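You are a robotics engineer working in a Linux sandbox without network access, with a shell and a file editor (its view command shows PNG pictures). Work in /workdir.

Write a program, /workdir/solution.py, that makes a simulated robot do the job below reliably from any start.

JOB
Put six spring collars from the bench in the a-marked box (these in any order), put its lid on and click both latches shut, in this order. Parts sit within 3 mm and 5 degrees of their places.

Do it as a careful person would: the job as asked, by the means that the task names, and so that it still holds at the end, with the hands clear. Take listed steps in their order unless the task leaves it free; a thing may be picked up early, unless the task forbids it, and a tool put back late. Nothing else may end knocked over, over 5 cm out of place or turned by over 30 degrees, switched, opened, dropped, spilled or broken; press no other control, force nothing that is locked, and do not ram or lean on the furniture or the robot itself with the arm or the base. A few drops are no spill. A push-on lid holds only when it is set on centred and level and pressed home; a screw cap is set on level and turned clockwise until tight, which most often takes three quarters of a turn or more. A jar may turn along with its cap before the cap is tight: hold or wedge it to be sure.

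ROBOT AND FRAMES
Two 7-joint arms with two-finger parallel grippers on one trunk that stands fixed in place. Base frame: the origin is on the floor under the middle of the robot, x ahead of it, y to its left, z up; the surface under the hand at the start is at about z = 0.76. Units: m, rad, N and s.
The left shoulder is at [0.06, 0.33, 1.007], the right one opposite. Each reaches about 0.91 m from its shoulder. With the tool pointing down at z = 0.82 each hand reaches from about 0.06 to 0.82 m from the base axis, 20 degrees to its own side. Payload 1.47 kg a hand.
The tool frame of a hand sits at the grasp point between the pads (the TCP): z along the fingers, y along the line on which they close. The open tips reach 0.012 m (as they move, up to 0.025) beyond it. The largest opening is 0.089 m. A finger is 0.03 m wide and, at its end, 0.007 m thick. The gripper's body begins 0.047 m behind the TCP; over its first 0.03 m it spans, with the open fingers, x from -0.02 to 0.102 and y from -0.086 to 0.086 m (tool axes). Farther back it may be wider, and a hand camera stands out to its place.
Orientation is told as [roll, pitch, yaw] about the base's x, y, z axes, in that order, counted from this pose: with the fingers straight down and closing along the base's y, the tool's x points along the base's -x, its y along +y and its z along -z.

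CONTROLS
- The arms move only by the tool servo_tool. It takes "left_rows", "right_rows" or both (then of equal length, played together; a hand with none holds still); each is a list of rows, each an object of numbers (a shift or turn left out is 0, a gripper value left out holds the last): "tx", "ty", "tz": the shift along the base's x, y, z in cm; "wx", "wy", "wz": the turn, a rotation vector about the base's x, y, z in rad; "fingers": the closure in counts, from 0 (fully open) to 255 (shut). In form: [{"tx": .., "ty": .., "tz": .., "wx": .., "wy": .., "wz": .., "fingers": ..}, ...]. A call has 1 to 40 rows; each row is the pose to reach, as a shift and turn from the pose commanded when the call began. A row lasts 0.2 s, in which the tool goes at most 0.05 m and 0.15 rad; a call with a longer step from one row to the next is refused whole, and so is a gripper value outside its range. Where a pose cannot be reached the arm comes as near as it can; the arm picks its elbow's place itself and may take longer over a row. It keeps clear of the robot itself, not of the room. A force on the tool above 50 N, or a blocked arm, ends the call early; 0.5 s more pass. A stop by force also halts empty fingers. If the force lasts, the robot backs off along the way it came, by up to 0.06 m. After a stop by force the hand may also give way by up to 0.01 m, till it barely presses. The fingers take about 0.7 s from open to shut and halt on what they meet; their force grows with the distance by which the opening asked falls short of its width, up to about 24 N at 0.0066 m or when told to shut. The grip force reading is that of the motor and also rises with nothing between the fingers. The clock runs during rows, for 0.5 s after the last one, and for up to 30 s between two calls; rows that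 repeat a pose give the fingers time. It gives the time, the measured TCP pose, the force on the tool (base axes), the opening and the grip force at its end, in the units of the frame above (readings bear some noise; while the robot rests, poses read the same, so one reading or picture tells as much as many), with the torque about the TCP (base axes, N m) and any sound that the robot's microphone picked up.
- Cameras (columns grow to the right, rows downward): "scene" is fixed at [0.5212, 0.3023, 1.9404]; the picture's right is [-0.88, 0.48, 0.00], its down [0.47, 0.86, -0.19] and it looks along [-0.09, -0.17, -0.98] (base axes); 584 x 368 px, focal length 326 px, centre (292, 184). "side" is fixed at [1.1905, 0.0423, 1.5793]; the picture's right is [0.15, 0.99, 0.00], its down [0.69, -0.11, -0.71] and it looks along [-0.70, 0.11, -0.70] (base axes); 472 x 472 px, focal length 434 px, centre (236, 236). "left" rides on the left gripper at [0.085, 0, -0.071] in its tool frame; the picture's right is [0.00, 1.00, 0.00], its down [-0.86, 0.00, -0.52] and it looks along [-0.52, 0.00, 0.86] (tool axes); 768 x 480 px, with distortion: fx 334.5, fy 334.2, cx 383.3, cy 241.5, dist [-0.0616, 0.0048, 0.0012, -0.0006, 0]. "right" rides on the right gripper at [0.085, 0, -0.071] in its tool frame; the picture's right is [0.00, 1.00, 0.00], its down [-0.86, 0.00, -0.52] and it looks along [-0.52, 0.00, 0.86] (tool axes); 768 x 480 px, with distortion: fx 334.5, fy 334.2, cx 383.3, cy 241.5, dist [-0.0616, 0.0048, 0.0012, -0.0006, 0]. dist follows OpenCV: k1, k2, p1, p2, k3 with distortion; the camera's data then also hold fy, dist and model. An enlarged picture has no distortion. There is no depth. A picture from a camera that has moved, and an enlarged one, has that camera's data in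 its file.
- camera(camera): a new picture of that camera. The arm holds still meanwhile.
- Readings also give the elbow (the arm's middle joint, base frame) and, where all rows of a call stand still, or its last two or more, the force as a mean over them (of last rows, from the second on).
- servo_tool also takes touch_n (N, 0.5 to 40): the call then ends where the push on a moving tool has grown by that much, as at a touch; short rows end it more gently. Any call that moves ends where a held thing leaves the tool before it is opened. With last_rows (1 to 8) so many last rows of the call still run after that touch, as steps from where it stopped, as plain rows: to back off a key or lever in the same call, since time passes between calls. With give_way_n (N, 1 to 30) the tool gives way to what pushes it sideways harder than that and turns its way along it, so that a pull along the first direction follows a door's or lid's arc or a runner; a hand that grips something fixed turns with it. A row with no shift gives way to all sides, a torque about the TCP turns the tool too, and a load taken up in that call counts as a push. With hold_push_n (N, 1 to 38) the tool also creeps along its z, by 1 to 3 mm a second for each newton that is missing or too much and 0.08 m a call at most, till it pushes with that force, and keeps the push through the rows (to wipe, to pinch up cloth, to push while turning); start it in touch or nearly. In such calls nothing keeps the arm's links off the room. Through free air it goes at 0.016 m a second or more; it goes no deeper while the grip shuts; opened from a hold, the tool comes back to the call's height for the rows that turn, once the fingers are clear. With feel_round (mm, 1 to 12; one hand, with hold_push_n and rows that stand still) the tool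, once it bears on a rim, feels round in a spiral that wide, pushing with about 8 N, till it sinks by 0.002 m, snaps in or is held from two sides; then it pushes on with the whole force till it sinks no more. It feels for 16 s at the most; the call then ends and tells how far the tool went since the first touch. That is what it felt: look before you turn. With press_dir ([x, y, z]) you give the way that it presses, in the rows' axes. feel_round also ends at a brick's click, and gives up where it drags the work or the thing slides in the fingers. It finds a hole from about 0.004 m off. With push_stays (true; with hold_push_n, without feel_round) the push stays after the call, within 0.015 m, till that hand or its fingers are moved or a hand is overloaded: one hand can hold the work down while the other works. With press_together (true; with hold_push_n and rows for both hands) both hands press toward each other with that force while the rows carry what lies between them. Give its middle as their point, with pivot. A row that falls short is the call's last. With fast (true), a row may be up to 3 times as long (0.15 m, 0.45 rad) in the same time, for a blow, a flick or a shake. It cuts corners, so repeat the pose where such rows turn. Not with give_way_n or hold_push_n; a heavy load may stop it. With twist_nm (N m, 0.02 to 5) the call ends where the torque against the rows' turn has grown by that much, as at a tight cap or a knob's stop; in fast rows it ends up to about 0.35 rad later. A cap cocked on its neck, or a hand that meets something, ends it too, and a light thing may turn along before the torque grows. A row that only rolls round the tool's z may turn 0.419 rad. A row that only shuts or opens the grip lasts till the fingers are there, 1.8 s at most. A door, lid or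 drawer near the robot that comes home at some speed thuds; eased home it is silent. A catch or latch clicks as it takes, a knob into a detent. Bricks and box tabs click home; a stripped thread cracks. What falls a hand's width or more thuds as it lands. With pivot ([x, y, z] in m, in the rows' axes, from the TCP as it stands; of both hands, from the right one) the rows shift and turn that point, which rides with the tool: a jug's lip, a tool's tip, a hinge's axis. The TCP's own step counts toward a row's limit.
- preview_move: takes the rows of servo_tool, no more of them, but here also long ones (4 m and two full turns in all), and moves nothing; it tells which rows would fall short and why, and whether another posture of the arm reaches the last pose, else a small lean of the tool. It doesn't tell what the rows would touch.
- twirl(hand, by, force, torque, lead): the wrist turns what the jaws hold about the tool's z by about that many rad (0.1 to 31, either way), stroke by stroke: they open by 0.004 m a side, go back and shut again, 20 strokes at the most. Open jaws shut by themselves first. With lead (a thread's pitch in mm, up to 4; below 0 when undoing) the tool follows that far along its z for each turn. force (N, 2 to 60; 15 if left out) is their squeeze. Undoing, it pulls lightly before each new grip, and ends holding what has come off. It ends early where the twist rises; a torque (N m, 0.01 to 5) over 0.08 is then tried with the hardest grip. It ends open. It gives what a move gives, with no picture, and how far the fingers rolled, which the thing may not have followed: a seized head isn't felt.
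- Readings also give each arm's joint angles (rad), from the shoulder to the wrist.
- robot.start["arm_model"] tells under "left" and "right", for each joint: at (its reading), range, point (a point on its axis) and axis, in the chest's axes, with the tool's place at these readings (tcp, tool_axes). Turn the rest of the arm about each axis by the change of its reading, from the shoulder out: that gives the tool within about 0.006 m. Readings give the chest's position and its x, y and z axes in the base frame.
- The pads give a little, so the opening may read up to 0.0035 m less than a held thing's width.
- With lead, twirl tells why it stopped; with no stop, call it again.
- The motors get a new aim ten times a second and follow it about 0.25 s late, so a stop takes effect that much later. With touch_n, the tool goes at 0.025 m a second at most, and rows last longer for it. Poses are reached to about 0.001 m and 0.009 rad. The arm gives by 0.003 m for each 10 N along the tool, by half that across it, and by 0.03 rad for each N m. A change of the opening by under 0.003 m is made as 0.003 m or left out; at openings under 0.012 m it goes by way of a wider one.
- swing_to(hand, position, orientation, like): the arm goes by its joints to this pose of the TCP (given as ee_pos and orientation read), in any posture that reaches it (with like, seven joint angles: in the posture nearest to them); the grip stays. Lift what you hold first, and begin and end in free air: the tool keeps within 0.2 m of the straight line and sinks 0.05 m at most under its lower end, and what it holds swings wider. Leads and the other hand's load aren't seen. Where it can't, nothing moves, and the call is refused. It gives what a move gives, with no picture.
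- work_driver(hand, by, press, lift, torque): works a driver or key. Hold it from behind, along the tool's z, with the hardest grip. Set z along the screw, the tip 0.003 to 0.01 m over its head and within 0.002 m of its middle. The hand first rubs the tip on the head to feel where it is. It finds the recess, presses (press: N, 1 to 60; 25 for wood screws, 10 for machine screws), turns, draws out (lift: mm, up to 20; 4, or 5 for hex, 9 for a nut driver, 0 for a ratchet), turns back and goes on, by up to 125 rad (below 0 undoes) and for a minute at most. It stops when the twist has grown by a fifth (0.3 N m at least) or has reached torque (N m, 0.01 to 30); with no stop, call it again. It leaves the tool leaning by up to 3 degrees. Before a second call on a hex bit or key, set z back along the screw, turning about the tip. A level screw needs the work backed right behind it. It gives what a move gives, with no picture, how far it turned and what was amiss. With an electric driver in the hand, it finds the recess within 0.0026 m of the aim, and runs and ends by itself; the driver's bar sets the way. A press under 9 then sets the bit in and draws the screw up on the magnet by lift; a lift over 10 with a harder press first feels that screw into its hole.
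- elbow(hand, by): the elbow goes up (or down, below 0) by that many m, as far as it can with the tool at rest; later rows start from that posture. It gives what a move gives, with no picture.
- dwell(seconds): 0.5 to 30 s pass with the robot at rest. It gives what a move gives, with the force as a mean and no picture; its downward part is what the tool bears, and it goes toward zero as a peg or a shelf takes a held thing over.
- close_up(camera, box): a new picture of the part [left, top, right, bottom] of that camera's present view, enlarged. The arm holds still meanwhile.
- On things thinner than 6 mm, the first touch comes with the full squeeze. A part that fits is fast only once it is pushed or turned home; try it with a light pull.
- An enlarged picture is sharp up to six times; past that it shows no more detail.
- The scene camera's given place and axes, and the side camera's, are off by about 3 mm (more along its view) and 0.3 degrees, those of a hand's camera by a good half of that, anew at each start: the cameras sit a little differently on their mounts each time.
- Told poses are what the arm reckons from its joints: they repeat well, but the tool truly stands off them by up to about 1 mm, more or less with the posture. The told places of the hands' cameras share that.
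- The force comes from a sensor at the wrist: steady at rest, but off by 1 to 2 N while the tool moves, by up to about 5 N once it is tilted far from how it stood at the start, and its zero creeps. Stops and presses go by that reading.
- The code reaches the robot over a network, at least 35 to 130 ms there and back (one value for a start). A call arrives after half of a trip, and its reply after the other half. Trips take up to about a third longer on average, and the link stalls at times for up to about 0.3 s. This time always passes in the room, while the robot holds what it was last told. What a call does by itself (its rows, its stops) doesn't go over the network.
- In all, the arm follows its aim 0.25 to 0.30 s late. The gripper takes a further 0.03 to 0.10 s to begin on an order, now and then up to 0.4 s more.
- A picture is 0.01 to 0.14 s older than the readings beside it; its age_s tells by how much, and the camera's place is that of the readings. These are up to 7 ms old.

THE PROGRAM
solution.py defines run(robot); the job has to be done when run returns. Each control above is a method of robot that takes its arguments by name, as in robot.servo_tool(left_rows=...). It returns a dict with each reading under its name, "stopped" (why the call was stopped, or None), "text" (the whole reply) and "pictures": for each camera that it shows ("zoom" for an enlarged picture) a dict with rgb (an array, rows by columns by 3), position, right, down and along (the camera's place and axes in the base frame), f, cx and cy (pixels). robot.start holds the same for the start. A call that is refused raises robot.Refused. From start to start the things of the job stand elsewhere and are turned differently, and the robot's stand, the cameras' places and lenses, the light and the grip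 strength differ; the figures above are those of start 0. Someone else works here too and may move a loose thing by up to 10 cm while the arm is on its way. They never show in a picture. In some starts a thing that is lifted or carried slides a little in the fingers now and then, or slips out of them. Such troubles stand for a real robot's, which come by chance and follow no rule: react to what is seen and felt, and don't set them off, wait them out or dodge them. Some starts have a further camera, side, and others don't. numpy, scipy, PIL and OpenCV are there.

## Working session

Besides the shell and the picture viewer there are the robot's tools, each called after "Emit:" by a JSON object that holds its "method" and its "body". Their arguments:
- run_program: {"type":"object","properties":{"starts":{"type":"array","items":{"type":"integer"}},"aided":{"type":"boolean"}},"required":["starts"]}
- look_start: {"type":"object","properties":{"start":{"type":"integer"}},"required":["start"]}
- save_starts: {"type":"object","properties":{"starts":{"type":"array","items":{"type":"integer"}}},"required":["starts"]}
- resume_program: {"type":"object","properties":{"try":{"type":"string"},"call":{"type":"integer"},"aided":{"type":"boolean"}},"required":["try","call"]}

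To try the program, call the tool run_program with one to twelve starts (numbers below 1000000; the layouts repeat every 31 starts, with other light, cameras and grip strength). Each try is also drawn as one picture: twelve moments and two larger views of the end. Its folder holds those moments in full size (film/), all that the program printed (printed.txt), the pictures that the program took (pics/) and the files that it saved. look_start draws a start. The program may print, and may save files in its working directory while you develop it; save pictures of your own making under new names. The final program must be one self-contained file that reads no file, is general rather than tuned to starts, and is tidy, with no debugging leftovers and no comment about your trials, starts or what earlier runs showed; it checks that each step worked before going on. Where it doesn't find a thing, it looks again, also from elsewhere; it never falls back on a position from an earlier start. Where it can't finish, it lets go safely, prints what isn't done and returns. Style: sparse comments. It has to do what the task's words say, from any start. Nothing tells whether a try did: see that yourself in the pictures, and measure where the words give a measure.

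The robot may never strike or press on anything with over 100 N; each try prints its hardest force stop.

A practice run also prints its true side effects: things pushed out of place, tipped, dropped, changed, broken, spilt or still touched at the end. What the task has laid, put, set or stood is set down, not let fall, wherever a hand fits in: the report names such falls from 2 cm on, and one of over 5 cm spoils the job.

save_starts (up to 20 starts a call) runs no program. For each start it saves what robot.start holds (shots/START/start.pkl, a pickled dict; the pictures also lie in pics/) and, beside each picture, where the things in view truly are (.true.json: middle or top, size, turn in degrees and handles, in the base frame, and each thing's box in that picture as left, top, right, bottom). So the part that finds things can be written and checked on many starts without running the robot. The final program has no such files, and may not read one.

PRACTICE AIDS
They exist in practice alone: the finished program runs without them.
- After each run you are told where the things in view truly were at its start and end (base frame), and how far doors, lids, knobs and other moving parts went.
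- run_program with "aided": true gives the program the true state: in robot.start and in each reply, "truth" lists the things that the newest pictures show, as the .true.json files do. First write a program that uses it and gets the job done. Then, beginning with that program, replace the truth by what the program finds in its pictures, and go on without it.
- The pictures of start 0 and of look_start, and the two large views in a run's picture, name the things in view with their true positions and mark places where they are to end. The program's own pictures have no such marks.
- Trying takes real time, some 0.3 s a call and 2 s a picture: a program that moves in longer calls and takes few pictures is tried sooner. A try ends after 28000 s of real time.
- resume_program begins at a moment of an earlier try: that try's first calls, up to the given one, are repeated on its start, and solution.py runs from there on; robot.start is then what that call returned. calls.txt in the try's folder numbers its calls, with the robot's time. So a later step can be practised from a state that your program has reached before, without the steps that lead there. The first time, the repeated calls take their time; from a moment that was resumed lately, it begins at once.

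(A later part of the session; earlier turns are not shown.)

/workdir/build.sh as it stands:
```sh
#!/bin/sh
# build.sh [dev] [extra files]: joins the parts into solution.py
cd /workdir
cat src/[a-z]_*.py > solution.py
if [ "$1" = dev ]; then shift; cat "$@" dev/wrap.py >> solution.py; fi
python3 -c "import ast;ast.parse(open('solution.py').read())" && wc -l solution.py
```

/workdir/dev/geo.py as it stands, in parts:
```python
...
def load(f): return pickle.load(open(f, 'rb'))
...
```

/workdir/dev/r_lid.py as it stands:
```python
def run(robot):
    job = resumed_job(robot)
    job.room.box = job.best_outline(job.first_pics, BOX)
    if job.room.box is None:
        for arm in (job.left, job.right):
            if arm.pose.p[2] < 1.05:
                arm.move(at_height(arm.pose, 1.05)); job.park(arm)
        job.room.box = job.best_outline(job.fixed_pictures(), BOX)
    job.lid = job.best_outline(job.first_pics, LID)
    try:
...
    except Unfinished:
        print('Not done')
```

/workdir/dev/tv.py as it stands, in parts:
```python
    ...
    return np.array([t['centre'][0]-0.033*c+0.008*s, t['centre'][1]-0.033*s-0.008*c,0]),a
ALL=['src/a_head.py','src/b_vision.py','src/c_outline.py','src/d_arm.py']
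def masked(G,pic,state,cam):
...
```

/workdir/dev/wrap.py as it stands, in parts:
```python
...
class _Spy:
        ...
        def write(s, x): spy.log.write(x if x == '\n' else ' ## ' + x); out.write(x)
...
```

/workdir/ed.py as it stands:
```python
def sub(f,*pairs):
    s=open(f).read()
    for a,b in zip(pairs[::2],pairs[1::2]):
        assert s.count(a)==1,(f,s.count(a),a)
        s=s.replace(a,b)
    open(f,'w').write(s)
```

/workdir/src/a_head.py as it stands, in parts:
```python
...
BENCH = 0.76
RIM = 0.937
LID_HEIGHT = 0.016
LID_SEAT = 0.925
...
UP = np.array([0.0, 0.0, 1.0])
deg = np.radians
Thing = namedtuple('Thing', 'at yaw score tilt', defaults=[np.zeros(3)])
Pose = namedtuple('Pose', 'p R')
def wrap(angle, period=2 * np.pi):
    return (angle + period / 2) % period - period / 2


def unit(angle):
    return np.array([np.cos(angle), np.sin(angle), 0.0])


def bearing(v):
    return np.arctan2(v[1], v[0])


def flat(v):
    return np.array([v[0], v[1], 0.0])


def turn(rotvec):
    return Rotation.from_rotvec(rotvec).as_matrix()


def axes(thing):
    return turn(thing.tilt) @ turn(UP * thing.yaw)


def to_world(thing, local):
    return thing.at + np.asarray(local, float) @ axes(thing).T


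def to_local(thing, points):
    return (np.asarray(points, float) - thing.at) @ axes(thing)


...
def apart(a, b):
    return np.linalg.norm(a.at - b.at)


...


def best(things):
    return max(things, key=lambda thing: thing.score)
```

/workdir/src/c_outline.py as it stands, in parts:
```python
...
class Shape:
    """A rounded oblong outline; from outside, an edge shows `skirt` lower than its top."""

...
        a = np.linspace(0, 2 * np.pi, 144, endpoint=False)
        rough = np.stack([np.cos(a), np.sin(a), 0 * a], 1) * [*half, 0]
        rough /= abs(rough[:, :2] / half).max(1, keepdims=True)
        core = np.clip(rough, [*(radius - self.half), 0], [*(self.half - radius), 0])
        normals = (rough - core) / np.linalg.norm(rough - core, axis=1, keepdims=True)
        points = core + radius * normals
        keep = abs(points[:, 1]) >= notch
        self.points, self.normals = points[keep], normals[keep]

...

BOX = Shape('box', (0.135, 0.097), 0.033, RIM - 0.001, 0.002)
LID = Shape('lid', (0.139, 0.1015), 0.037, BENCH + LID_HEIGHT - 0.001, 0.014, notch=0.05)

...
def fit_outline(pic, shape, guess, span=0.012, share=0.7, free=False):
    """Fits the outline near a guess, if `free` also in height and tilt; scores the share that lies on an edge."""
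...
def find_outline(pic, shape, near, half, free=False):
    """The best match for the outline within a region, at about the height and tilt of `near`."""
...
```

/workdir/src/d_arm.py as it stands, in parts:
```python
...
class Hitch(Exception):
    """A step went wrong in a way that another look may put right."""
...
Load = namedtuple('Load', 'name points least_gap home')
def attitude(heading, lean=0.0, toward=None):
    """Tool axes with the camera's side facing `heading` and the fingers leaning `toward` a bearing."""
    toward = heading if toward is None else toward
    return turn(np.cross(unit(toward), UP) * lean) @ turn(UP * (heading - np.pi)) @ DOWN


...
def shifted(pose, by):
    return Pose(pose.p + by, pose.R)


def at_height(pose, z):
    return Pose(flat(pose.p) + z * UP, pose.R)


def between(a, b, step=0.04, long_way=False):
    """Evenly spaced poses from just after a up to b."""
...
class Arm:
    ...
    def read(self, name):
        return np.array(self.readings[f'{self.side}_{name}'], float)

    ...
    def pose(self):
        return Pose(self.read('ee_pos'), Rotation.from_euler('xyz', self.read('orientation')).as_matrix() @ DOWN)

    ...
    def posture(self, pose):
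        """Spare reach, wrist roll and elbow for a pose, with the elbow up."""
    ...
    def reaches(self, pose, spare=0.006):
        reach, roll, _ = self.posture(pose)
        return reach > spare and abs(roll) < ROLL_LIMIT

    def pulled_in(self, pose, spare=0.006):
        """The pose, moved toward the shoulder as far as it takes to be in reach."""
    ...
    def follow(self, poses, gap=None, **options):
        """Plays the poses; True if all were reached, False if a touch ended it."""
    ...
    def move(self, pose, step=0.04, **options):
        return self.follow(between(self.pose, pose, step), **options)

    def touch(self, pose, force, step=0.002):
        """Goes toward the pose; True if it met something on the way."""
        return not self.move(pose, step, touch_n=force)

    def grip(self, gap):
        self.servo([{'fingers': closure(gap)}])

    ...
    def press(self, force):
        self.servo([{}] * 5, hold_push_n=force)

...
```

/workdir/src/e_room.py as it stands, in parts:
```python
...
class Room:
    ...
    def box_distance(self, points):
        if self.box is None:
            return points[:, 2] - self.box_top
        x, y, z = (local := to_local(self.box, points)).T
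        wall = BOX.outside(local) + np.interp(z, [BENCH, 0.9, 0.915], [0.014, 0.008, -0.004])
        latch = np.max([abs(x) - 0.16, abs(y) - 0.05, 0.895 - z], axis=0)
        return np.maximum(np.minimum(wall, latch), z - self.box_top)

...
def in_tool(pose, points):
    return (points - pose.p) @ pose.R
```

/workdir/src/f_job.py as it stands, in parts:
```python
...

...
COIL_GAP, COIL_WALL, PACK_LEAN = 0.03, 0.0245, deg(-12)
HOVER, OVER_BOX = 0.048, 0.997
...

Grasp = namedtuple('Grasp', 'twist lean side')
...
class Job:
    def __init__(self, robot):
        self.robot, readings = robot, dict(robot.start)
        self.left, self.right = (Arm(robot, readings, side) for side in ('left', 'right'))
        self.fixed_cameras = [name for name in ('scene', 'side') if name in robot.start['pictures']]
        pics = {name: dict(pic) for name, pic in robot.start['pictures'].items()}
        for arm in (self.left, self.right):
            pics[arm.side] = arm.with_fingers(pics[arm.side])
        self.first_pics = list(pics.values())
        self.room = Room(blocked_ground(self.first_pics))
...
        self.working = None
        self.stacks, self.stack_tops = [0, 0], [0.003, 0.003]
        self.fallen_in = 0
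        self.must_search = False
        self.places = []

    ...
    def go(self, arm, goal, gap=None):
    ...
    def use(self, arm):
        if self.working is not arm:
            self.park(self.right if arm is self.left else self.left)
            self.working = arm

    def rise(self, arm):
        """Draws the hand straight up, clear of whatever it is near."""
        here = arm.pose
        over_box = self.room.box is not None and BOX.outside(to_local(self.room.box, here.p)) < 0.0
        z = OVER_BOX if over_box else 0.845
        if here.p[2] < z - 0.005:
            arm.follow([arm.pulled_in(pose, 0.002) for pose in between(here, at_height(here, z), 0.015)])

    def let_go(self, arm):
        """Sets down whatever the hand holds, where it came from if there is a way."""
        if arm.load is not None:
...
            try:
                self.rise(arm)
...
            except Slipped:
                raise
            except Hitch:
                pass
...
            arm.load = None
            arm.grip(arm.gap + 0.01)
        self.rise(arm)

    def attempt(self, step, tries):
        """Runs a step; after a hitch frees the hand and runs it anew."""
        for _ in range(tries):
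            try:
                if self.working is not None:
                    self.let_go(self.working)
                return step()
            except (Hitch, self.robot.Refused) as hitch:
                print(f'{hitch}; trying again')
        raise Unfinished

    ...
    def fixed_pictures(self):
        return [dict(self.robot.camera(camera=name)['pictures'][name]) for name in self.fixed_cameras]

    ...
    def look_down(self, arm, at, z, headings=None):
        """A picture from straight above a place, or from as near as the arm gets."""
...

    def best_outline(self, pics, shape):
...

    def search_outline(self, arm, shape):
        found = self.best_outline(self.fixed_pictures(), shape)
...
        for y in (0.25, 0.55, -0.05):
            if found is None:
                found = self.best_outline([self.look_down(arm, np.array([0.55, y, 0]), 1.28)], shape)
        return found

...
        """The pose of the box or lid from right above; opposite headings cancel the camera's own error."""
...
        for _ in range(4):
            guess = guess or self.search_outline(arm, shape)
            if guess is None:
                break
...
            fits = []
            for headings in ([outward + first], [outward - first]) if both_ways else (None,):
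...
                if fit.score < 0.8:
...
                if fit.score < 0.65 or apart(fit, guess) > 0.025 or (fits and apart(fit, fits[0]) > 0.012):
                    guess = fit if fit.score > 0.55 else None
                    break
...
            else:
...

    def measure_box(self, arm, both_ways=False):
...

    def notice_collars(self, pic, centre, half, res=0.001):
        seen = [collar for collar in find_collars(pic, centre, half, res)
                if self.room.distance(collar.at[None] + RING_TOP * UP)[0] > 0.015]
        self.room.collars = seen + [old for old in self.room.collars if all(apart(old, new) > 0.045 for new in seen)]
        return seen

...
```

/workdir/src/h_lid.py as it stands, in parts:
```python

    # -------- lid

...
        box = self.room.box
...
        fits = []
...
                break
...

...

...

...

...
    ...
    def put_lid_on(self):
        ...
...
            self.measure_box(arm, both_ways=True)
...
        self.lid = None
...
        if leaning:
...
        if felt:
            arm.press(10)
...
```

```bash
cd /workdir && python3 - <<'E'
from ed import sub
sub('src/c_outline.py',
"""    def __init__(self, half, radius, top, skirt, notch=0.0):
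        self.half, self.radius, self.top, self.skirt = np.array(half), radius, top, skirt
""", """    def __init__(self, name, half, radius, top, skirt, notch=0.0):
        self.name, self.half, self.radius, self.top, self.skirt = name, np.array(half), radius, top, skirt
""",
"BOX = Shape((0.135", "BOX = Shape('box', (0.135", "LID = Shape((0.139", "LID = Shape('lid', (0.139")
s=open('src/f_job.py').read()
a=s.index('    def best_outline'); b=s.index('    def notice_collars')
s=s[:a]+'''    def best_outline(self, pics, shape):
        found = best([find_outline(pic, shape, Thing(WORK_AREA[0], 0, 0), WORK_AREA[1]) for pic in pics])
        return found if found.score > 0.6 else None

    def search_outline(self, arm, shape):
        found = self.best_outline(self.fixed_pictures(), shape)
        if found is None and shape is LID:
            found = self.search_fallen_lid(arm)
        for y in (0.25, 0.55, -0.05):
            if found is None:
                found = self.best_outline([self.look_down(arm, np.array([0.55, y, 0]), 1.28)], shape)
        return found

    def measure(self, arm, shape, guess, both_ways=False):
        """The pose of the box or lid from right above; opposite headings cancel the camera's own error."""
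        free = shape is LID
        for _ in range(4):
            guess = guess or self.search_outline(arm, shape)
            if guess is None:
                break
            z = shape.top + guess.at[2] + 0.21 + 0.1 * np.linalg.norm(guess.tilt)
            outward, first = bearing(guess.at - arm.shoulder), np.copysign(np.pi / 2, arm.posture(arm.pose)[1])
            fits = []
            for headings in ([outward + first], [outward - first]) if both_ways else (None,):
                pic = self.look_down(arm, flat(guess.at), z, headings)
                fit = fit_outline(pic, shape, guess, free=free)
                if fit.score < 0.8:
                    fit = best([fit, find_outline(pic, shape, guess, (0.12, 0.12), free)])
                if fit.score < 0.65 or apart(fit, guess) > 0.025 or (fits and apart(fit, fits[0]) > 0.012):
                    guess = fit if fit.score > 0.55 else None
                    break
                fits.append(alike(fit, guess))
            else:
                return Thing(*(np.mean(values, axis=0) for values in zip(*fits)))
        raise Hitch(f'the {shape.name} was not found')

    def measure_box(self, arm, both_ways=False):
        self.room.box = alike(self.measure(arm, BOX, self.room.box, both_ways), self.room.box)

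'''+s[b:]
s=s.replace("WORK_AREA = (np.array([0.6, 0.15]),","WORK_AREA = (np.array([0.6, 0.15, 0.0]),")
a=s.index('    def let_go'); b=s.index('    def attempt')
s=s[:a]+'''    def let_go(self, arm):
        """Sets down whatever the hand holds, where it came from if there is a way."""
        if arm.load is not None:
            spot = arm.load.home
            try:
                self.rise(arm)
                self.go(arm, arm.pulled_in(at_height(spot, max(arm.pose.p[2], spot.p[2] + HOVER))))
                box = self.room.box = alike(self.best_outline(self.fixed_pictures(), BOX) or self.room.box, self.room.box)
                while self.room.box_distance(at_height(spot, 0.92).p + arm.load.points @ spot.R.T).min() < 0.015:
                    spot = shifted(spot, 0.01 * unit(bearing(spot.p - box.at)))
                self.go(arm, shifted(spot, HOVER * UP))
            except Slipped:
                raise
            except Hitch:
                pass
            arm.touch(at_height(arm.pose, spot.p[2] - 0.006), 2.5, 0.004)
            arm.load = None
            arm.grip(arm.gap + 0.01)
        self.rise(arm)

'''+s[b:]
s=s.replace("STRAP_GAP = 0.031\n","STRAP_GAP, OVER_STRAP, PRESSED_IN = 0.031, 0.0205, 0.003\n")
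s=s.replace("        self.lid = None\n        self.working","        self.lid = self.lid_home = None\n        self.working")
open('src/f_job.py','w').write(s)
sub('src/a_head.py', """def best(things):""", '''def alike(thing, old):
    """The same oblong, told with the yaw nearest to the one it had."""
    return thing if old is None else thing._replace(yaw=old.yaw + wrap(thing.yaw - old.yaw, np.pi))


def best(things):''')
open('src/h_lid.py','w').write('''
    # -------- lid

    def search_fallen_lid(self, arm):
        """Looks for the lid on top of the box, or leaning against it."""
        box = self.room.box
        side = bearing((arm.pose.p if self.lid_home is None else self.lid_home.at) - box.at)
        pic = self.look_down(arm, box.at + 0.1 * unit(side), 1.27)
        rests = [Thing(box.at + 0.17 * UP, 0, 0), Thing(box.at + 0.2 * unit(side), 0, 0)]
        for swing, tilt in itertools.product(deg([0, 35, -35, 70, -70]), deg([45, 25, 62])):
            out = unit(side + swing)
            rests.append(Thing(box.at + 0.17 * out + 0.125 * np.sin(tilt) * UP, 0, 0, np.cross(UP, out) * tilt))
        fits = []
        for rest in rests:
            fits.append(find_outline(pic, LID, rest, (0.1, 0.1), free=True))
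            if fits[-1].score > 0.85:
                break
        return best(fits) if best(fits).score > 0.6 else None

    def strap_poses(self, lid):
        return [Pose(lid.at + LID.top * UP + OVER_STRAP * axes(lid)[:, 2], axes(lid) @ attitude(heading))
                for heading in (0, np.pi)]

    def seated_lid(self):
        return self.room.box._replace(at=self.room.box.at + (LID_SEAT - BENCH) * UP)

    def lid_plan(self, arm, lid, goal):
        """The hand's poses on the strap where the lid lies and at its goal, with the least roll of the wrist."""
        pairs = [pair for pair in zip(self.strap_poses(lid), self.strap_poses(alike(goal, lid)))
                 if arm.reaches(pair[0], 0.002)]
        if not pairs:
            raise Hitch('the lid is out of reach')
        return min(pairs, key=lambda pair: max(abs(arm.posture(pose)[1]) for pose in pair))

    def pick_lid(self, arm, lid, strap, home):
        """Pinches the strap in its finger wells; the first pinch centres it, so that the second goes deep."""
        back = -strap.R[:, 2]
        self.go(arm, arm.pulled_in(shifted(strap, 0.04 * back), 0.002), STRAP_GAP)
        for aside in (0, 0.002, -0.002):
            aim = shifted(strap, aside * strap.R[:, 1])
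            arm.follow([shifted(aim, 0.012 * back)] * 2, STRAP_GAP)
            if not arm.touch(shifted(aim, -0.008 * back), 2, 0.0015):
                break
            for _ in range(2):
                arm.grip(STRAP_GAP)
                arm.press(10)
                arm.grip(0)
                if not 0.0255 < arm.gap < 0.029:
                    break
            else:
                edge = to_world(lid._replace(at=lid.at + LID.top * UP), LID.points[::3] - 0.026 * UP)
                arm.load = Load('lid', in_tool(strap, edge), 0.018, home)
                return
            arm.move(shifted(arm.pose, 0.012 * back))
        raise Hitch('the fingers did not close on the strap')

    def carry_lid(self, arm, seat):
        """Straight up, round, and across without a pause: the thin strap gives little hold."""
        start, over = arm.pose, at_height(seat, 1.0)
        away = unit(bearing(start.p - self.room.box.at))
        raised = at_height(start, over.p[2])
        if start.p[2] < RIM:
            for _ in range(8):
                if self.room.box_distance(at_height(raised, 0.95).p + arm.load.points @ start.R.T).min() < 0.01:
                    raised = shifted(raised, 0.01 * away)
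        way = [at_height(raised, start.p[2] + 0.02), raised, raised, Pose(raised.p, seat.R), over]
        poses = [pose for a, b in zip([start] + way, way) for pose in between(a, b, 0.045)]
        arm.follow([arm.pulled_in(pose, 0.002) for pose in poses] + [over])

    def put_lid_on(self):
        arm = self.left
        self.use(arm)
        lid = self.lid = self.measure(arm, LID, self.lid, both_ways=True)
        leaning, on_bench = np.linalg.norm(lid.tilt) > deg(12), lid.at[2] < 0.03
        if on_bench and not leaning:
            self.lid_home = Thing(flat(lid.at), lid.yaw, 1)
            self.measure_box(arm, both_ways=True)
        strap, home = self.lid_plan(arm, lid, self.lid_home)
        if not leaning:
            strap, seat = self.lid_plan(arm, lid, self.seated_lid())
            home = min(self.strap_poses(self.lid_home), key=lambda pose: abs(arm.posture(pose)[1]))
        self.lid = None
        self.pick_lid(arm, lid, strap, home)
        if leaning:
            arm.move(shifted(arm.pose, -0.06 * strap.R[:, 2]))
            raise Hitch('the lid has to lie flat first')
        self.carry_lid(arm, seat)
        felt = arm.touch(shifted(seat, -0.008 * UP), 3, 0.003)
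        print('lid level', 1000 * (arm.pose.p - seat.p), arm.read('contact_force'), arm.read('ft_torque'))
        if felt:
            arm.press(10)
        print('lid level pressed', 1000 * (arm.pose.p - seat.p), arm.read('contact_force'), arm.read('ft_torque'))
        if not felt or abs(arm.pose.p[2] - seat.p[2] + PRESSED_IN) > 0.003:
            raise Hitch('the lid did not drop into its seat')
        arm.load = None
        arm.grip(0.033)
        self.room.box_top = LID_SEAT + LID_HEIGHT
        self.rise(arm)
        lid = self.lid = self.measure(arm, LID, self.seated_lid())
        print('lid on box', 1000 * to_local(self.seated_lid(), lid.at), np.degrees(wrap(lid.yaw - self.room.box.yaw, np.pi)), np.degrees(lid.tilt), lid.score)
        if apart(lid, self.seated_lid()) > 0.008 or np.linalg.norm(lid.tilt) > deg(1.5):
            raise Hitch('the lid does not lie level on the box')
''')
sub('src/e_room.py', "LID_BODY = LID.points[::3] + BENCH * UP\n", "")
E
sed -i 's/job.attempt(job.put_lid_on, 1)/job.attempt(job.put_lid_on, 4)/' dev/r_lid.py; ./build.sh dev dev/resume.py dev/r_lid.py; grep -n "WORK_AREA" src/*.py
```

```text
1235 solution.py
src/f_job.py:5:WORK_AREA = (np.array([0.6, 0.15, 0.0]), np.array([0.38, 0.62]))
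src/f_job.py:131:        found = best([find_outline(pic, shape, Thing(WORK_AREA[0], 0, 0), WORK_AREA[1]) for pic in pics])
src/f_job.py:182:            self.notice_collars(pic, *WORK_AREA)
src/f_job.py:196:            self.notice_collars(pic, *WORK_AREA)
```

Emit:
{"method": "resume_program", "body": {"try": "012_start2", "call": 158, "aided": true}}

```text
start 2: the program ran to its end; ended at 459 s after 107 calls; force stops 0; side effects: none; picture: runs/019_start2/film.png
truly, at the start (base frame, m): spring collar middle [0.523, -0.066, 0.771], turned -5.0 degrees; A-marked box top [0.697, 0.3, 0.763], turned -74.0 degrees; spring collar middle [0.52, 0.041, 0.771], turned -3.0 degrees; spring collar middle [0.808, -0.006, 0.771], turned -102.0 degrees; spring collar middle [0.67, -0.05, 0.771], turned 0.0 degrees; spring collar middle [0.72, -0.199, 0.771], turned -7.0 degrees; spring collar middle [0.526, -0.19, 0.771], turned 13.0 degrees; A-marked box middle [0.697, 0.3, 0.848], turned -74.0 degrees; A-marked box lid middle [0.584, 0.609, 0.768], turned -2.0 degrees; collar grip middle [0.502, -0.079, 0.775], turned to -0.0 degrees (shut 0.0, open 40.0); collar grip middle [0.5, 0.028, 0.775], turned to -0.0 degrees (shut 0.0, open 40.0); collar grip middle [0.65, -0.064, 0.775], turned to -0.0 degrees (shut 0.0, open 40.0); collar grip middle [0.51, -0.208, 0.775], turned to -0.0 degrees (shut 0.0, open 40.0); grey latch tongue middle [0.74, 0.156, 0.904], turned to 0.0 degrees (shut 0.0, open 20.0); A-marked box rear latch middle [0.737, 0.166, 0.911], turned to 165.0 degrees (shut 0.0, open 165.0); collar grip middle [0.699, -0.211, 0.775], turned to -0.0 degrees (shut 0.0, open 40.0)
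truly, at the end (base frame, m): spring collar middle [0.678, 0.337, 0.774], turned -73.0 degrees; A-marked box top [0.698, 0.299, 0.763], turned -74.0 degrees; spring collar middle [0.719, 0.266, 0.774], turned 109.0 degrees; spring collar middle [0.679, 0.333, 0.795], turned -71.0 degrees; spring collar middle [0.719, 0.266, 0.795], turned 107.0 degrees; spring collar middle [0.676, 0.338, 0.815], turned -72.0 degrees; spring collar middle [0.719, 0.266, 0.816], turned 108.0 degrees; A-marked box middle [0.698, 0.299, 0.848], turned -74.0 degrees; A-marked box lid middle [0.636, 0.514, 0.858], turned -73.0 degrees; grey latch tongue middle [0.655, 0.444, 0.904], turned to 0.0 degrees (shut 0.0, open 20.0); grey strap end middle [0.644, 0.488, 0.888], turned to -0.0 degrees (shut 0.0, open 33.0); A-marked box lid handle middle [0.635, 0.517, 0.861], slid to -0.0 (shut 0.0, open 0.022); collar grip middle [0.657, 0.352, 0.819], turned to -0.0 degrees (shut 0.0, open 40.0); grey strap end middle [0.626, 0.546, 0.834], turned to -0.0 degrees (shut 0.0, open 33.0); collar grip middle [0.659, 0.347, 0.799], turned to -0.0 degrees (shut 0.0, open 40.0); collar grip middle [0.659, 0.352, 0.778], turned to -0.0 degrees (shut 0.0, open 40.0)
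truly, parts that move: collar grip turns from 0 (shut) to 40 (open) degrees: -0 at the start, -0 to -0 on the way, -0 at the end; collar grip turns from 0 (shut) to 40 (open) degrees: -0 at the start, -0 to -0 on the way, -0 at the end; collar grip turns from 0 (shut) to 40 (open) degrees: -0 at the start, -0 to -0 on the way, -0 at the end; collar grip turns from 0 (shut) to 40 (open) degrees: -0 at the start, -0 to -0 on the way, -0 at the end; grey latch tongue turns from 0 (shut) to 20 (open) degrees: 0 at the start, 0 to 0 on the way, 0 at the end; A-marked box rear latch turns from 0 (shut) to 165 (open) degrees: 165 at the start, 165 to 165 on the way, 165 at the end; collar grip turns from 0 (shut) to 40 (open) degrees: -0 at the start, -0 to -0 on the way, -0 at the end; collar grip turns from 0 (shut) to 40 (open) degrees: -0 at the start, -0 to -0 on the way, -0 at the end
the lid slipped from the fingers; trying again
the lid has to lie flat first; trying again
the fingers did not close on the strap; trying again
the lid slipped from the fingers; trying again
Not done
```

```bash
cd /workdir; grep -v "picture<\|look_down<\|^start" runs/019_start2/log.txt | sed 's/ q .* ez [0-9.]*//; s/<put_lid_on//; s/the commanded pose is now the measured one//' | cut -c1-210
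```

```text
1 287.6 resumed_job scene
      truth ('C', 0.678, 0.338, 0.774, -73.0, 0)
2 287.6 resumed_job side
3 287.6 resumed_job left
4 287.6 resumed_job right
20 320.3 go<pick_lid l 20 [0.5849, 0.6097, 0.8331] F [-0.5, 0.1, 0.7] gap 0.0308   
21 321.4 pick_lid l 2 [0.5838, 0.6096, 0.805] F [-0.3, -0.3, 0.0] gap 0.0308   
22 323.9 touch<pick_lid l 14 [0.584, 0.6095, 0.7949] F [0.0, -0.5, 0.2] gap 0.0308 TOUCH  
23 324.8 grip<pick_lid l 1 [0.5839, 0.6095, 0.795] F [-0.3, -0.8, -0.1] gap 0.0308   
24 326.5 press<pick_lid l 5 [0.5858, 0.6107, 0.7923] F [-2.8, -0.7, 8.9] gap 0.0315   
25 328.0 grip<pick_lid l 1 [0.5858, 0.6092, 0.7925] F [-4.6, -3.0, 9.8] gap 0.0269   
26 329.5 grip<pick_lid l 1 [0.586, 0.6094, 0.7929] F [-0.5, -0.3, 2.1] gap 0.0308   
27 331.2 press<pick_lid l 5 [0.5864, 0.6102, 0.7923] F [-2.7, -1.2, 9.3] gap 0.0315   
28 332.5 grip<pick_lid l 1 [0.5867, 0.6093, 0.7924] F [-5.1, -2.0, 11.8] gap 0.0269   
29 337.6 carry_lid l 26 [0.6481, 0.4359, 0.9939] F [-0.5, -0.2, 0.0] gap 0.0 STOP stopped in row 22 (left hand): the held thing left the tool;   
      truth ('LID', 0.643, 0.482, 0.871, -74.0, 49)
 ## the lid slipped from the fingers; trying again
30 337.6 fixed_pictures<search_outline<measure scene
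31 337.6 fixed_pictures<search_outline<measure side
43 356.3 go<pick_lid l 20 [0.6347, 0.5127, 0.9692] F [0.1, -0.4, 0.6] gap 0.0308   
44 358.8 go<pick_lid l 9 [0.6275, 0.5323, 0.9137] F [0.0, -0.6, -0.2] gap 0.0308   
45 359.9 pick_lid l 2 [0.6349, 0.511, 0.8948] F [0.1, -0.3, 0.0] gap 0.0308   
46 362.6 touch<pick_lid l 14 [0.6371, 0.5021, 0.8883] F [-0.5, -0.3, 0.2] gap 0.0308 TOUCH  
47 363.5 grip<pick_lid l 1 [0.6372, 0.5024, 0.8883] F [-0.4, -0.4, 0.1] gap 0.0308   
48 365.2 press<pick_lid l 5 [0.6391, 0.5012, 0.886] F [-2.8, 5.1, 7.1] gap 0.0315   
49 366.3 grip<pick_lid l 1 [0.6385, 0.5007, 0.8862] F [-4.7, 4.5, 8.1] gap 0.0269   
50 368.0 grip<pick_lid l 1 [0.6382, 0.5011, 0.8871] F [-0.1, 0.8, 1.6] gap 0.0304   
51 369.7 press<pick_lid l 5 [0.6403, 0.5006, 0.8855] F [-2.8, 5.2, 7.6] gap 0.0315   
52 371.0 grip<pick_lid l 1 [0.6389, 0.5003, 0.8859] F [-4.6, 5.2, 9.4] gap 0.0269   
      truth ('LID', 0.645, 0.481, 0.871, -73.0, 50)
53 372.1 put_lid_on l 2 [0.6272, 0.5389, 0.92] F [0.0, -0.2, -1.3] gap 0.0269   
      truth ('LID', 0.634, 0.516, 0.903, -73.0, 50)
 ## the lid has to lie flat first; trying again
55 376.9 go<let_go l 19 [0.5846, 0.6095, 0.9203] F [-0.1, -0.2, -1.3] gap 0.0269   
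      truth ('LID', 0.587, 0.61, 0.887, -3.0, 1)
56 376.9 fixed_pictures<let_go scene
57 376.9 fixed_pictures<let_go side
59 379.9 go<let_go l 3 [0.5843, 0.6098, 0.8432] F [-0.4, -0.2, -1.1] gap 0.0269   
      truth ('LID', 0.587, 0.61, 0.81, -2.0, 1)
60 383.5 touch<let_go l 14 [0.5839, 0.6096, 0.7942] F [-0.1, -0.6, -0.1] gap 0.0269 TOUCH  
      truth ('LID', 0.586, 0.61, 0.769, -2.0, 0)
61 384.6 grip<let_go l 1 [0.5843, 0.6099, 0.7959] F [0.3, 0.0, 2.7] gap 0.0367   
62 386.1 rise<let_go l 4 [0.5838, 0.6094, 0.8432] F [0.1, 0.0, 0.0] gap 0.0367   
63 386.1 fixed_pictures<search_outline<measure scene
64 386.1 fixed_pictures<search_outline<measure side
76 406.3 go<pick_lid l 20 [0.6972, 0.2974, 0.9943] F [-0.1, -0.5, 0.4] gap 0.0308   
77 407.6 go<pick_lid l 3 [0.6979, 0.3, 0.9889] F [-0.2, -0.8, 0.2] gap 0.0308   
78 408.7 pick_lid l 2 [0.6969, 0.3008, 0.9621] F [0.0, -0.1, -0.1] gap 0.0308   
79 412.2 touch<pick_lid l 14 [0.6978, 0.3, 0.9414] F [-0.3, -0.4, 0.6] gap 0.0308   
 ## the fingers did not close on the strap; trying again
80 413.7 rise<let_go l 4 [0.6979, 0.2999, 0.9969] F [0.0, -0.4, -0.5] gap 0.0308   
81 413.7 fixed_pictures<search_outline<measure scene
82 413.7 fixed_pictures<search_outline<measure side
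98 441.9 go<pick_lid l 18 [0.5866, 0.61, 0.8337] F [-0.3, 0.0, 0.1] gap 0.0308   
99 443.0 pick_lid l 2 [0.5866, 0.6091, 0.8047] F [-0.1, -0.3, 0.0] gap 0.0308   
100 445.6 touch<pick_lid l 13 [0.587, 0.61, 0.7947] F [-0.1, -0.4, 0.6] gap 0.0308 TOUCH  
101 446.7 grip<pick_lid l 1 [0.587, 0.61, 0.7947] F [0.0, -0.7, 0.4] gap 0.0308   
102 448.4 press<pick_lid l 5 [0.5884, 0.6115, 0.7925] F [-1.9, -0.6, 8.7] gap 0.0315   
103 449.5 grip<pick_lid l 1 [0.5883, 0.6098, 0.7925] F [-2.8, -2.9, 9.9] gap 0.0269   
104 451.0 grip<pick_lid l 1 [0.5884, 0.6101, 0.793] F [0.1, 0.3, 2.1] gap 0.0308   
105 452.7 press<pick_lid l 5 [0.5891, 0.611, 0.7921] F [-2.5, -0.5, 9.8] gap 0.0315   
106 454.0 grip<pick_lid l 1 [0.5892, 0.6099, 0.7925] F [-5.1, -2.9, 11.7] gap 0.0269   
107 459.2 carry_lid l 26 [0.6505, 0.4315, 0.9941] F [-0.6, -0.4, -1.5] gap 0.0 STOP stopped in row 23 (left hand): the held thing left the tool;   
      truth ('LID', 0.636, 0.515, 0.859, -72.0, 41)
 ## the lid slipped from the fingers; trying again
 ## Not done
```

```bash
cd /workdir && cat > dev/r_x4.py <<'E'
def true_lid(job, arm):
    rep = job.robot.camera(camera='left')
    t = [t for t in rep['truth'] if t['name'].endswith('box lid')][0]
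    return Thing(flat(t['centre']), deg(t['yaw']), 1), t
def run(robot):
    job = Job(robot); arm = job.left
    job.room.box = job.best_outline(job.first_pics, BOX)
    job.use(arm)
    home = job.best_outline(job.first_pics, LID)
    job.look_down(arm, home.at, 1.0)
    home = true_lid(job, arm)[0]
    base = job.lid_plan(arm, home, home)[0]
    base = shifted(base, 0.035 * UP + [0, -0.01, 0])
    X, Y = base.R[:, 0], base.R[:, 1]
    def cyc(*ds, step): 
        pts = [shifted(base, d) for d in ds] + [base]
        one = [p for a, b in zip([base] + pts, pts) for p in between(a, b, step)]
        return (one * 40)[:len(one) * (36 // len(one))]
    spin = [Pose(base.p, turn(UP * a) @ base.R) for a in (0.13, 0.26, 0.13, 0, -0.13, -0.26, -0.13, 0)] * 4
    modes = dict(rest=[base] * 36, slow=cyc(0.045 * X, -0.045 * X, step=0.01), along=cyc(0.045 * X, -0.045 * X, step=0.0451),
                 up=cyc(0.09 * UP, step=0.0451), spin=spin)
    count = {k: [0, 0.0] for k in modes}; out = []
    for rnd in range(5):
        for name, poses in modes.items():
            try:
                if arm.load is None:
                    if arm.pose.p[2] < 0.83: arm.move(at_height(arm.pose, 0.84))
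                    lid = true_lid(job, arm)[0]
                    strap = job.lid_plan(arm, lid, lid)[0]
                    job.pick_lid(arm, lid, strap, strap)
                    arm.move(at_height(arm.pose, base.p[2]), 0.02); arm.move(base, 0.02)
                    out.append('[%.0f]' % (1000 * (arm.pose.p[2] - true_lid(job, arm)[1]['centre'][2])))
            except Hitch as e:
                out.append('pickfail:' + str(e)[4:12]); continue
            t0 = arm.readings['time']
            try: arm.follow(poses); out.append(name[:2])
            except Slipped: count[name][0] += 1; out.append(name.upper() + '!%.1f' % (arm.readings['time'] - t0))
            except Hitch: out.append('held')
            count[name][1] += arm.readings['time'] - t0
    print(' '.join(out)); print({k: (v[0], round(v[1])) for k, v in count.items()})
E
./build.sh dev dev/r_x4.py
```

```text
1249 solution.py
```

Emit:
{"method": "run_program", "body": {"starts": [2,0,13], "aided": true}}

```text
start 2: the program ran to its end; ended at 283 s after 117 calls; force stops 0; side effects: box lid handle is still touched; picture: runs/020_start2/film.png
truly, at the start (base frame, m): spring collar middle [0.523, -0.066, 0.771], turned -5.0 degrees; A-marked box top [0.697, 0.3, 0.763], turned -74.0 degrees; spring collar middle [0.52, 0.041, 0.771], turned -3.0 degrees; spring collar middle [0.808, -0.006, 0.771], turned -102.0 degrees; spring collar middle [0.67, -0.05, 0.771], turned 0.0 degrees; spring collar middle [0.72, -0.199, 0.771], turned -7.0 degrees; spring collar middle [0.526, -0.19, 0.771], turned 13.0 degrees; A-marked box middle [0.697, 0.3, 0.848], turned -74.0 degrees; A-marked box lid middle [0.584, 0.609, 0.768], turned -2.0 degrees; collar grip middle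 [0.502, -0.079, 0.775], turned to -0.0 degrees (shut 0.0, open 40.0); collar grip middle [0.5, 0.028, 0.775], turned to -0.0 degrees (shut 0.0, open 40.0); collar grip middle [0.65, -0.064, 0.775], turned to -0.0 degrees (shut 0.0, open 40.0); collar grip middle [0.51, -0.208, 0.775], turned to -0.0 degrees (shut 0.0, open 40.0); grey latch tongue middle [0.74, 0.156, 0.904], turned to 0.0 degrees (shut 0.0, open 20.0); A-marked box rear latch middle [0.737, 0.166, 0.911], turned to 165.0 degrees (shut 0.0, open 165.0); collar grip middle [0.699, -0.211, 0.775], turned to -0.0 degrees (shut 0.0, open 40.0)
truly, at the end (base frame, m): spring collar middle [0.523, -0.066, 0.771], turned -5.0 degrees; A-marked box top [0.697, 0.3, 0.763], turned -74.0 degrees; spring collar middle [0.52, 0.041, 0.771], turned -3.0 degrees; spring collar middle [0.808, -0.006, 0.771], turned -102.0 degrees; spring collar middle [0.67, -0.05, 0.771], turned 0.0 degrees; spring collar middle [0.72, -0.199, 0.771], turned -7.0 degrees; spring collar middle [0.526, -0.19, 0.771], turned 13.0 degrees; A-marked box middle [0.697, 0.3, 0.848], turned -74.0 degrees; A-marked box lid middle [0.583, 0.599, 0.797], turned -2.0 degrees; A-marked box lid handle middle [0.583, 0.599, 0.809], slid to 0.0085 (shut 0.0, open 0.022); grey strap end middle [0.623, 0.597, 0.804], turned to 12.9 degrees (shut 0.0, open 33.0); grey strap end middle [0.543, 0.6, 0.805], turned to 12.9 degrees (shut 0.0, open 33.0); grey latch tongue middle [0.655, 0.445, 0.904], turned to 0.0 degrees (shut 0.0, open 20.0); A-marked box front latch middle [0.657, 0.435, 0.911], turned to 165.0 degrees (shut 0.0, open 165.0); red gym shorts middle [0.552, 0.866, 0.79], its own corners (two of the hem, then the upper outer ends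) [[0.508, 0.754, 0.785], [0.481, 0.868, 0.761], [0.628, 0.902, 0.762], [0.528, 0.732, 0.767]], the middle of its top edge [0.675, 0.832, 0.776], 19% lying open
truly, parts that move: collar grip turns from 0 (shut) to 40 (open) degrees: -0 at the start, -0 to -0 on the way, -0 at the end; collar grip turns from 0 (shut) to 40 (open) degrees: -0 at the start, -0 to -0 on the way, -0 at the end; collar grip turns from 0 (shut) to 40 (open) degrees: -0 at the start, -0 to -0 on the way, -0 at the end; collar grip turns from 0 (shut) to 40 (open) degrees: -0 at the start, -0 to -0 on the way, -0 at the end; grey latch tongue turns from 0 (shut) to 20 (open) degrees: 0 at the start, 0 to 0 on the way, 0 at the end; A-marked box rear latch turns from 0 (shut) to 165 (open) degrees: 165 at the start, 165 to 165 on the way, 165 at the end; collar grip turns from 0 (shut) to 40 (open) degrees: -0 at the start, -0 to -0 on the way, -0 at the end; A-marked box front latch turns from 0 (shut) to 165 (open) degrees: 165 at the start, 165 to 165 on the way, 165 at the end
[33] re sl al up SPIN!4.3 [32] re sl al up SPIN!7.3 [33] re sl ALONG!4.6 [33] UP!4.6 [34] sp re sl al UP!5.8 [33] sp re sl al up sp
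{'rest': (0, 40), 'slow': (0, 23), 'along': (1, 37), 'up': (2, 34), 'spin': (2, 33)}

start 0: the program ran to its end; ended at 214 s after 46 calls; force stops 0; side effects: box lid is still touched; box lid handle is still touched; box lid handle end1 is still touched; picture: runs/020_start0/film.png
truly, at the start (base frame, m): spring collar middle [0.412, -0.054, 0.771], turned -7.0 degrees; A-marked box top [0.504, 0.268, 0.763], turned -149.0 degrees; spring collar middle [0.557, -0.04, 0.771], turned 0.0 degrees; spring collar middle [0.41, 0.04, 0.771], turned 0.0 degrees; spring collar middle [0.613, -0.191, 0.771], turned -7.0 degrees; spring collar middle [0.69, 0.028, 0.771], turned -92.0 degrees; spring collar middle [0.441, -0.172, 0.771], turned -12.0 degrees; A-marked box middle [0.504, 0.268, 0.848], turned -149.0 degrees; A-marked box lid middle [0.511, 0.579, 0.768], turned -166.0 degrees; A-marked box rear latch middle [0.384, 0.195, 0.911], turned to 165.0 degrees (shut 0.0, open 165.0); grey latch tongue middle [0.376, 0.19, 0.904], turned to 0.0 degrees (shut 0.0, open 20.0); collar grip middle [0.391, -0.066, 0.775], turned to -0.0 degrees (shut 0.0, open 40.0); collar grip middle [0.39, 0.026, 0.775], turned to -0.0 degrees (shut 0.0, open 40.0); A-marked box front latch middle [0.625, 0.34, 0.911], turned to 165.0 degrees (shut 0.0, open 165.0); collar grip middle [0.419, -0.181, 0.775], turned to -0.0 degrees (shut 0.0, open 40.0); grey latch tongue middle [0.633, 0.345, 0.904], turned to 0.0 degrees (shut 0.0, open 20.0)
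truly, at the end (base frame, m): spring collar middle [0.412, -0.054, 0.771], turned -7.0 degrees; A-marked box top [0.504, 0.268, 0.763], turned -149.0 degrees; spring collar middle [0.557, -0.04, 0.771], turned 0.0 degrees; spring collar middle [0.41, 0.04, 0.771], turned 0.0 degrees; spring collar middle [0.613, -0.191, 0.771], turned -7.0 degrees; spring collar middle [0.69, 0.028, 0.771], turned -92.0 degrees; spring collar middle [0.441, -0.172, 0.771], turned -12.0 degrees; A-marked box middle [0.504, 0.268, 0.848], turned -149.0 degrees; A-marked box lid middle [0.526, 0.573, 0.801], turned -166.0 degrees; A-marked box lid handle middle [0.528, 0.573, 0.826], slid to 0.022 (shut 0.0, open 0.022); grey strap end middle [0.491, 0.564, 0.817], turned to 33.4 degrees (shut 0.0, open 33.0); grey strap end middle [0.563, 0.582, 0.813], turned to 33.4 degrees (shut 0.0, open 33.0); grey latch tongue middle [0.633, 0.345, 0.904], turned to 0.0 degrees (shut 0.0, open 20.0); A-marked box front latch middle [0.625, 0.34, 0.911], turned to 165.0 degrees (shut 0.0, open 165.0); red gym shorts middle [0.452, 0.866, 0.79], its own corners (two of the hem, then the upper outer ends) [[0.408, 0.754, 0.785], [0.381, 0.868, 0.761], [0.528, 0.902, 0.762], [0.428, 0.732, 0.767]], the middle of its top edge [0.575, 0.832, 0.776], 19% lying open; A-marked box rear latch middle [0.384, 0.195, 0.911], turned to 165.0 degrees (shut 0.0, open 165.0)
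truly, parts that move: A-marked box rear latch turns from 0 (shut) to 165 (open) degrees: 165 at the start, 165 to 165 on the way, 165 at the end; grey latch tongue turns from 0 (shut) to 20 (open) degrees: 0 at the start, 0 to 0 on the way, 0 at the end; collar grip turns from 0 (shut) to 40 (open) degrees: -0 at the start, -0 to -0 on the way, -0 at the end; collar grip turns from 0 (shut) to 40 (open) degrees: -0 at the start, -0 to -0 on the way, -0 at the end; A-marked box front latch turns from 0 (shut) to 165 (open) degrees: 165 at the start, 165 to 165 on the way, 165 at the end; collar grip turns from 0 (shut) to 40 (open) degrees: -0 at the start, -0 to -0 on the way, -0 at the end; grey latch tongue turns from 0 (shut) to 20 (open) degrees: 0 at the start, 0 to 0 on the way, 0 at the end; collar grip turns from 0 (shut) to 40 (open) degrees: -0 at the start, -0 to -0 on the way, -0 at the end
[35] re sl al up sp re sl al up sp re sl al up sp re sl al up sp re sl al up sp
{'rest': (0, 40), 'slow': (0, 22), 'along': (0, 41), 'up': (0, 41), 'spin': (0, 36)}

start 13: the program ran to its end; ended at 209 s after 45 calls; force stops 0; side effects: box lid is still touched; box lid handle is still touched; box lid handle end2 is still touched; picture: runs/020_start13/film.png
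truly, at the start (base frame, m): spring collar middle [0.504, -0.368, 0.771], turned 4.0 degrees; A-marked box top [0.595, 0.048, 0.763], turned -87.0 degrees; spring collar middle [0.781, -0.395, 0.771], turned 1.0 degrees; spring collar middle [0.653, -0.269, 0.771], turned -3.0 degrees; spring collar middle [0.823, -0.15, 0.771], turned -62.0 degrees; spring collar middle [0.49, -0.256, 0.771], turned -6.0 degrees; spring collar middle [0.532, -0.159, 0.771], turned 0.0 degrees; A-marked box middle [0.595, 0.048, 0.848], turned -87.0 degrees; A-marked box lid middle [0.592, 0.36, 0.768], turned 2.0 degrees; A-marked box front latch middle [0.587, 0.188, 0.911], turned to 165.0 degrees (shut 0.0, open 165.0); grey latch tongue middle [0.587, 0.198, 0.904], turned to 0.0 degrees (shut 0.0, open 20.0); A-marked box rear latch middle [0.603, -0.093, 0.911], turned to 165.0 degrees (shut 0.0, open 165.0); grey latch tongue middle [0.603, -0.102, 0.904], turned to 0.0 degrees (shut 0.0, open 20.0); collar grip middle [0.469, -0.268, 0.775], turned to -0.0 degrees (shut 0.0, open 40.0); collar grip middle [0.512, -0.173, 0.775], turned to -0.0 degrees (shut 0.0, open 40.0)
truly, at the end (base frame, m): spring collar middle [0.504, -0.368, 0.771], turned 4.0 degrees; A-marked box top [0.595, 0.048, 0.763], turned -87.0 degrees; spring collar middle [0.781, -0.395, 0.771], turned 1.0 degrees; spring collar middle [0.653, -0.269, 0.771], turned -3.0 degrees; spring collar middle [0.823, -0.15, 0.771], turned -62.0 degrees; spring collar middle [0.49, -0.256, 0.771], turned -6.0 degrees; spring collar middle [0.532, -0.159, 0.771], turned 0.0 degrees; A-marked box middle [0.595, 0.048, 0.848], turned -87.0 degrees; A-marked box lid middle [0.607, 0.351, 0.804], turned 2.0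 degrees; A-marked box lid handle middle [0.608, 0.35, 0.827], slid to 0.0202 (shut 0.0, open 0.022); grey strap end middle [0.57, 0.349, 0.817], turned to 30.7 degrees (shut 0.0, open 33.0); grey strap end middle [0.645, 0.352, 0.817], turned to 30.7 degrees (shut 0.0, open 33.0); grey latch tongue middle [0.587, 0.198, 0.904], turned to 0.0 degrees (shut 0.0, open 20.0); A-marked box front latch middle [0.587, 0.188, 0.911], turned to 165.0 degrees (shut 0.0, open 165.0); red gym shorts middle [0.552, 0.666, 0.79], its own corners (two of the hem, then the upper outer ends) [[0.508, 0.554, 0.785], [0.481, 0.668, 0.761], [0.628, 0.702, 0.762], [0.528, 0.532, 0.767]], the middle of its top edge [0.675, 0.632, 0.776], 19% lying open; A-marked box rear latch middle [0.603, -0.093, 0.911], turned to 165.0 degrees (shut 0.0, open 165.0)
truly, parts that move: A-marked box front latch turns from 0 (shut) to 165 (open) degrees: 165 at the start, 165 to 165 on the way, 165 at the end; grey latch tongue turns from 0 (shut) to 20 (open) degrees: 0 at the start, 0 to 0 on the way, 0 at the end; A-marked box rear latch turns from 0 (shut) to 165 (open) degrees: 165 at the start, 165 to 165 on the way, 165 at the end; grey latch tongue turns from 0 (shut) to 20 (open) degrees: 0 at the start, 0 to 0 on the way, 0 at the end; collar grip turns from 0 (shut) to 40 (open) degrees: -0 at the start, -0 to -0 on the way, -0 at the end; collar grip turns from 0 (shut) to 40 (open) degrees: -0 at the start, -0 to -0 on the way, -0 at the end; grey strap end turns from 0 (shut) to 33 (open) degrees: -0 at the start, -0 to -0 on the way, -0 at the end; A-marked box lid handle slides from 0 (shut) to 22 (open) mm: -0 at the start, -0 to 20.2 on the way, 20.2 at the end
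[33] re sl al up sp re sl al up sp re sl al up sp re sl al up sp re sl al up sp
{'rest': (0, 39), 'slow': (0, 24), 'along': (0, 40), 'up': (0, 40), 'spin': (0, 35)}
```

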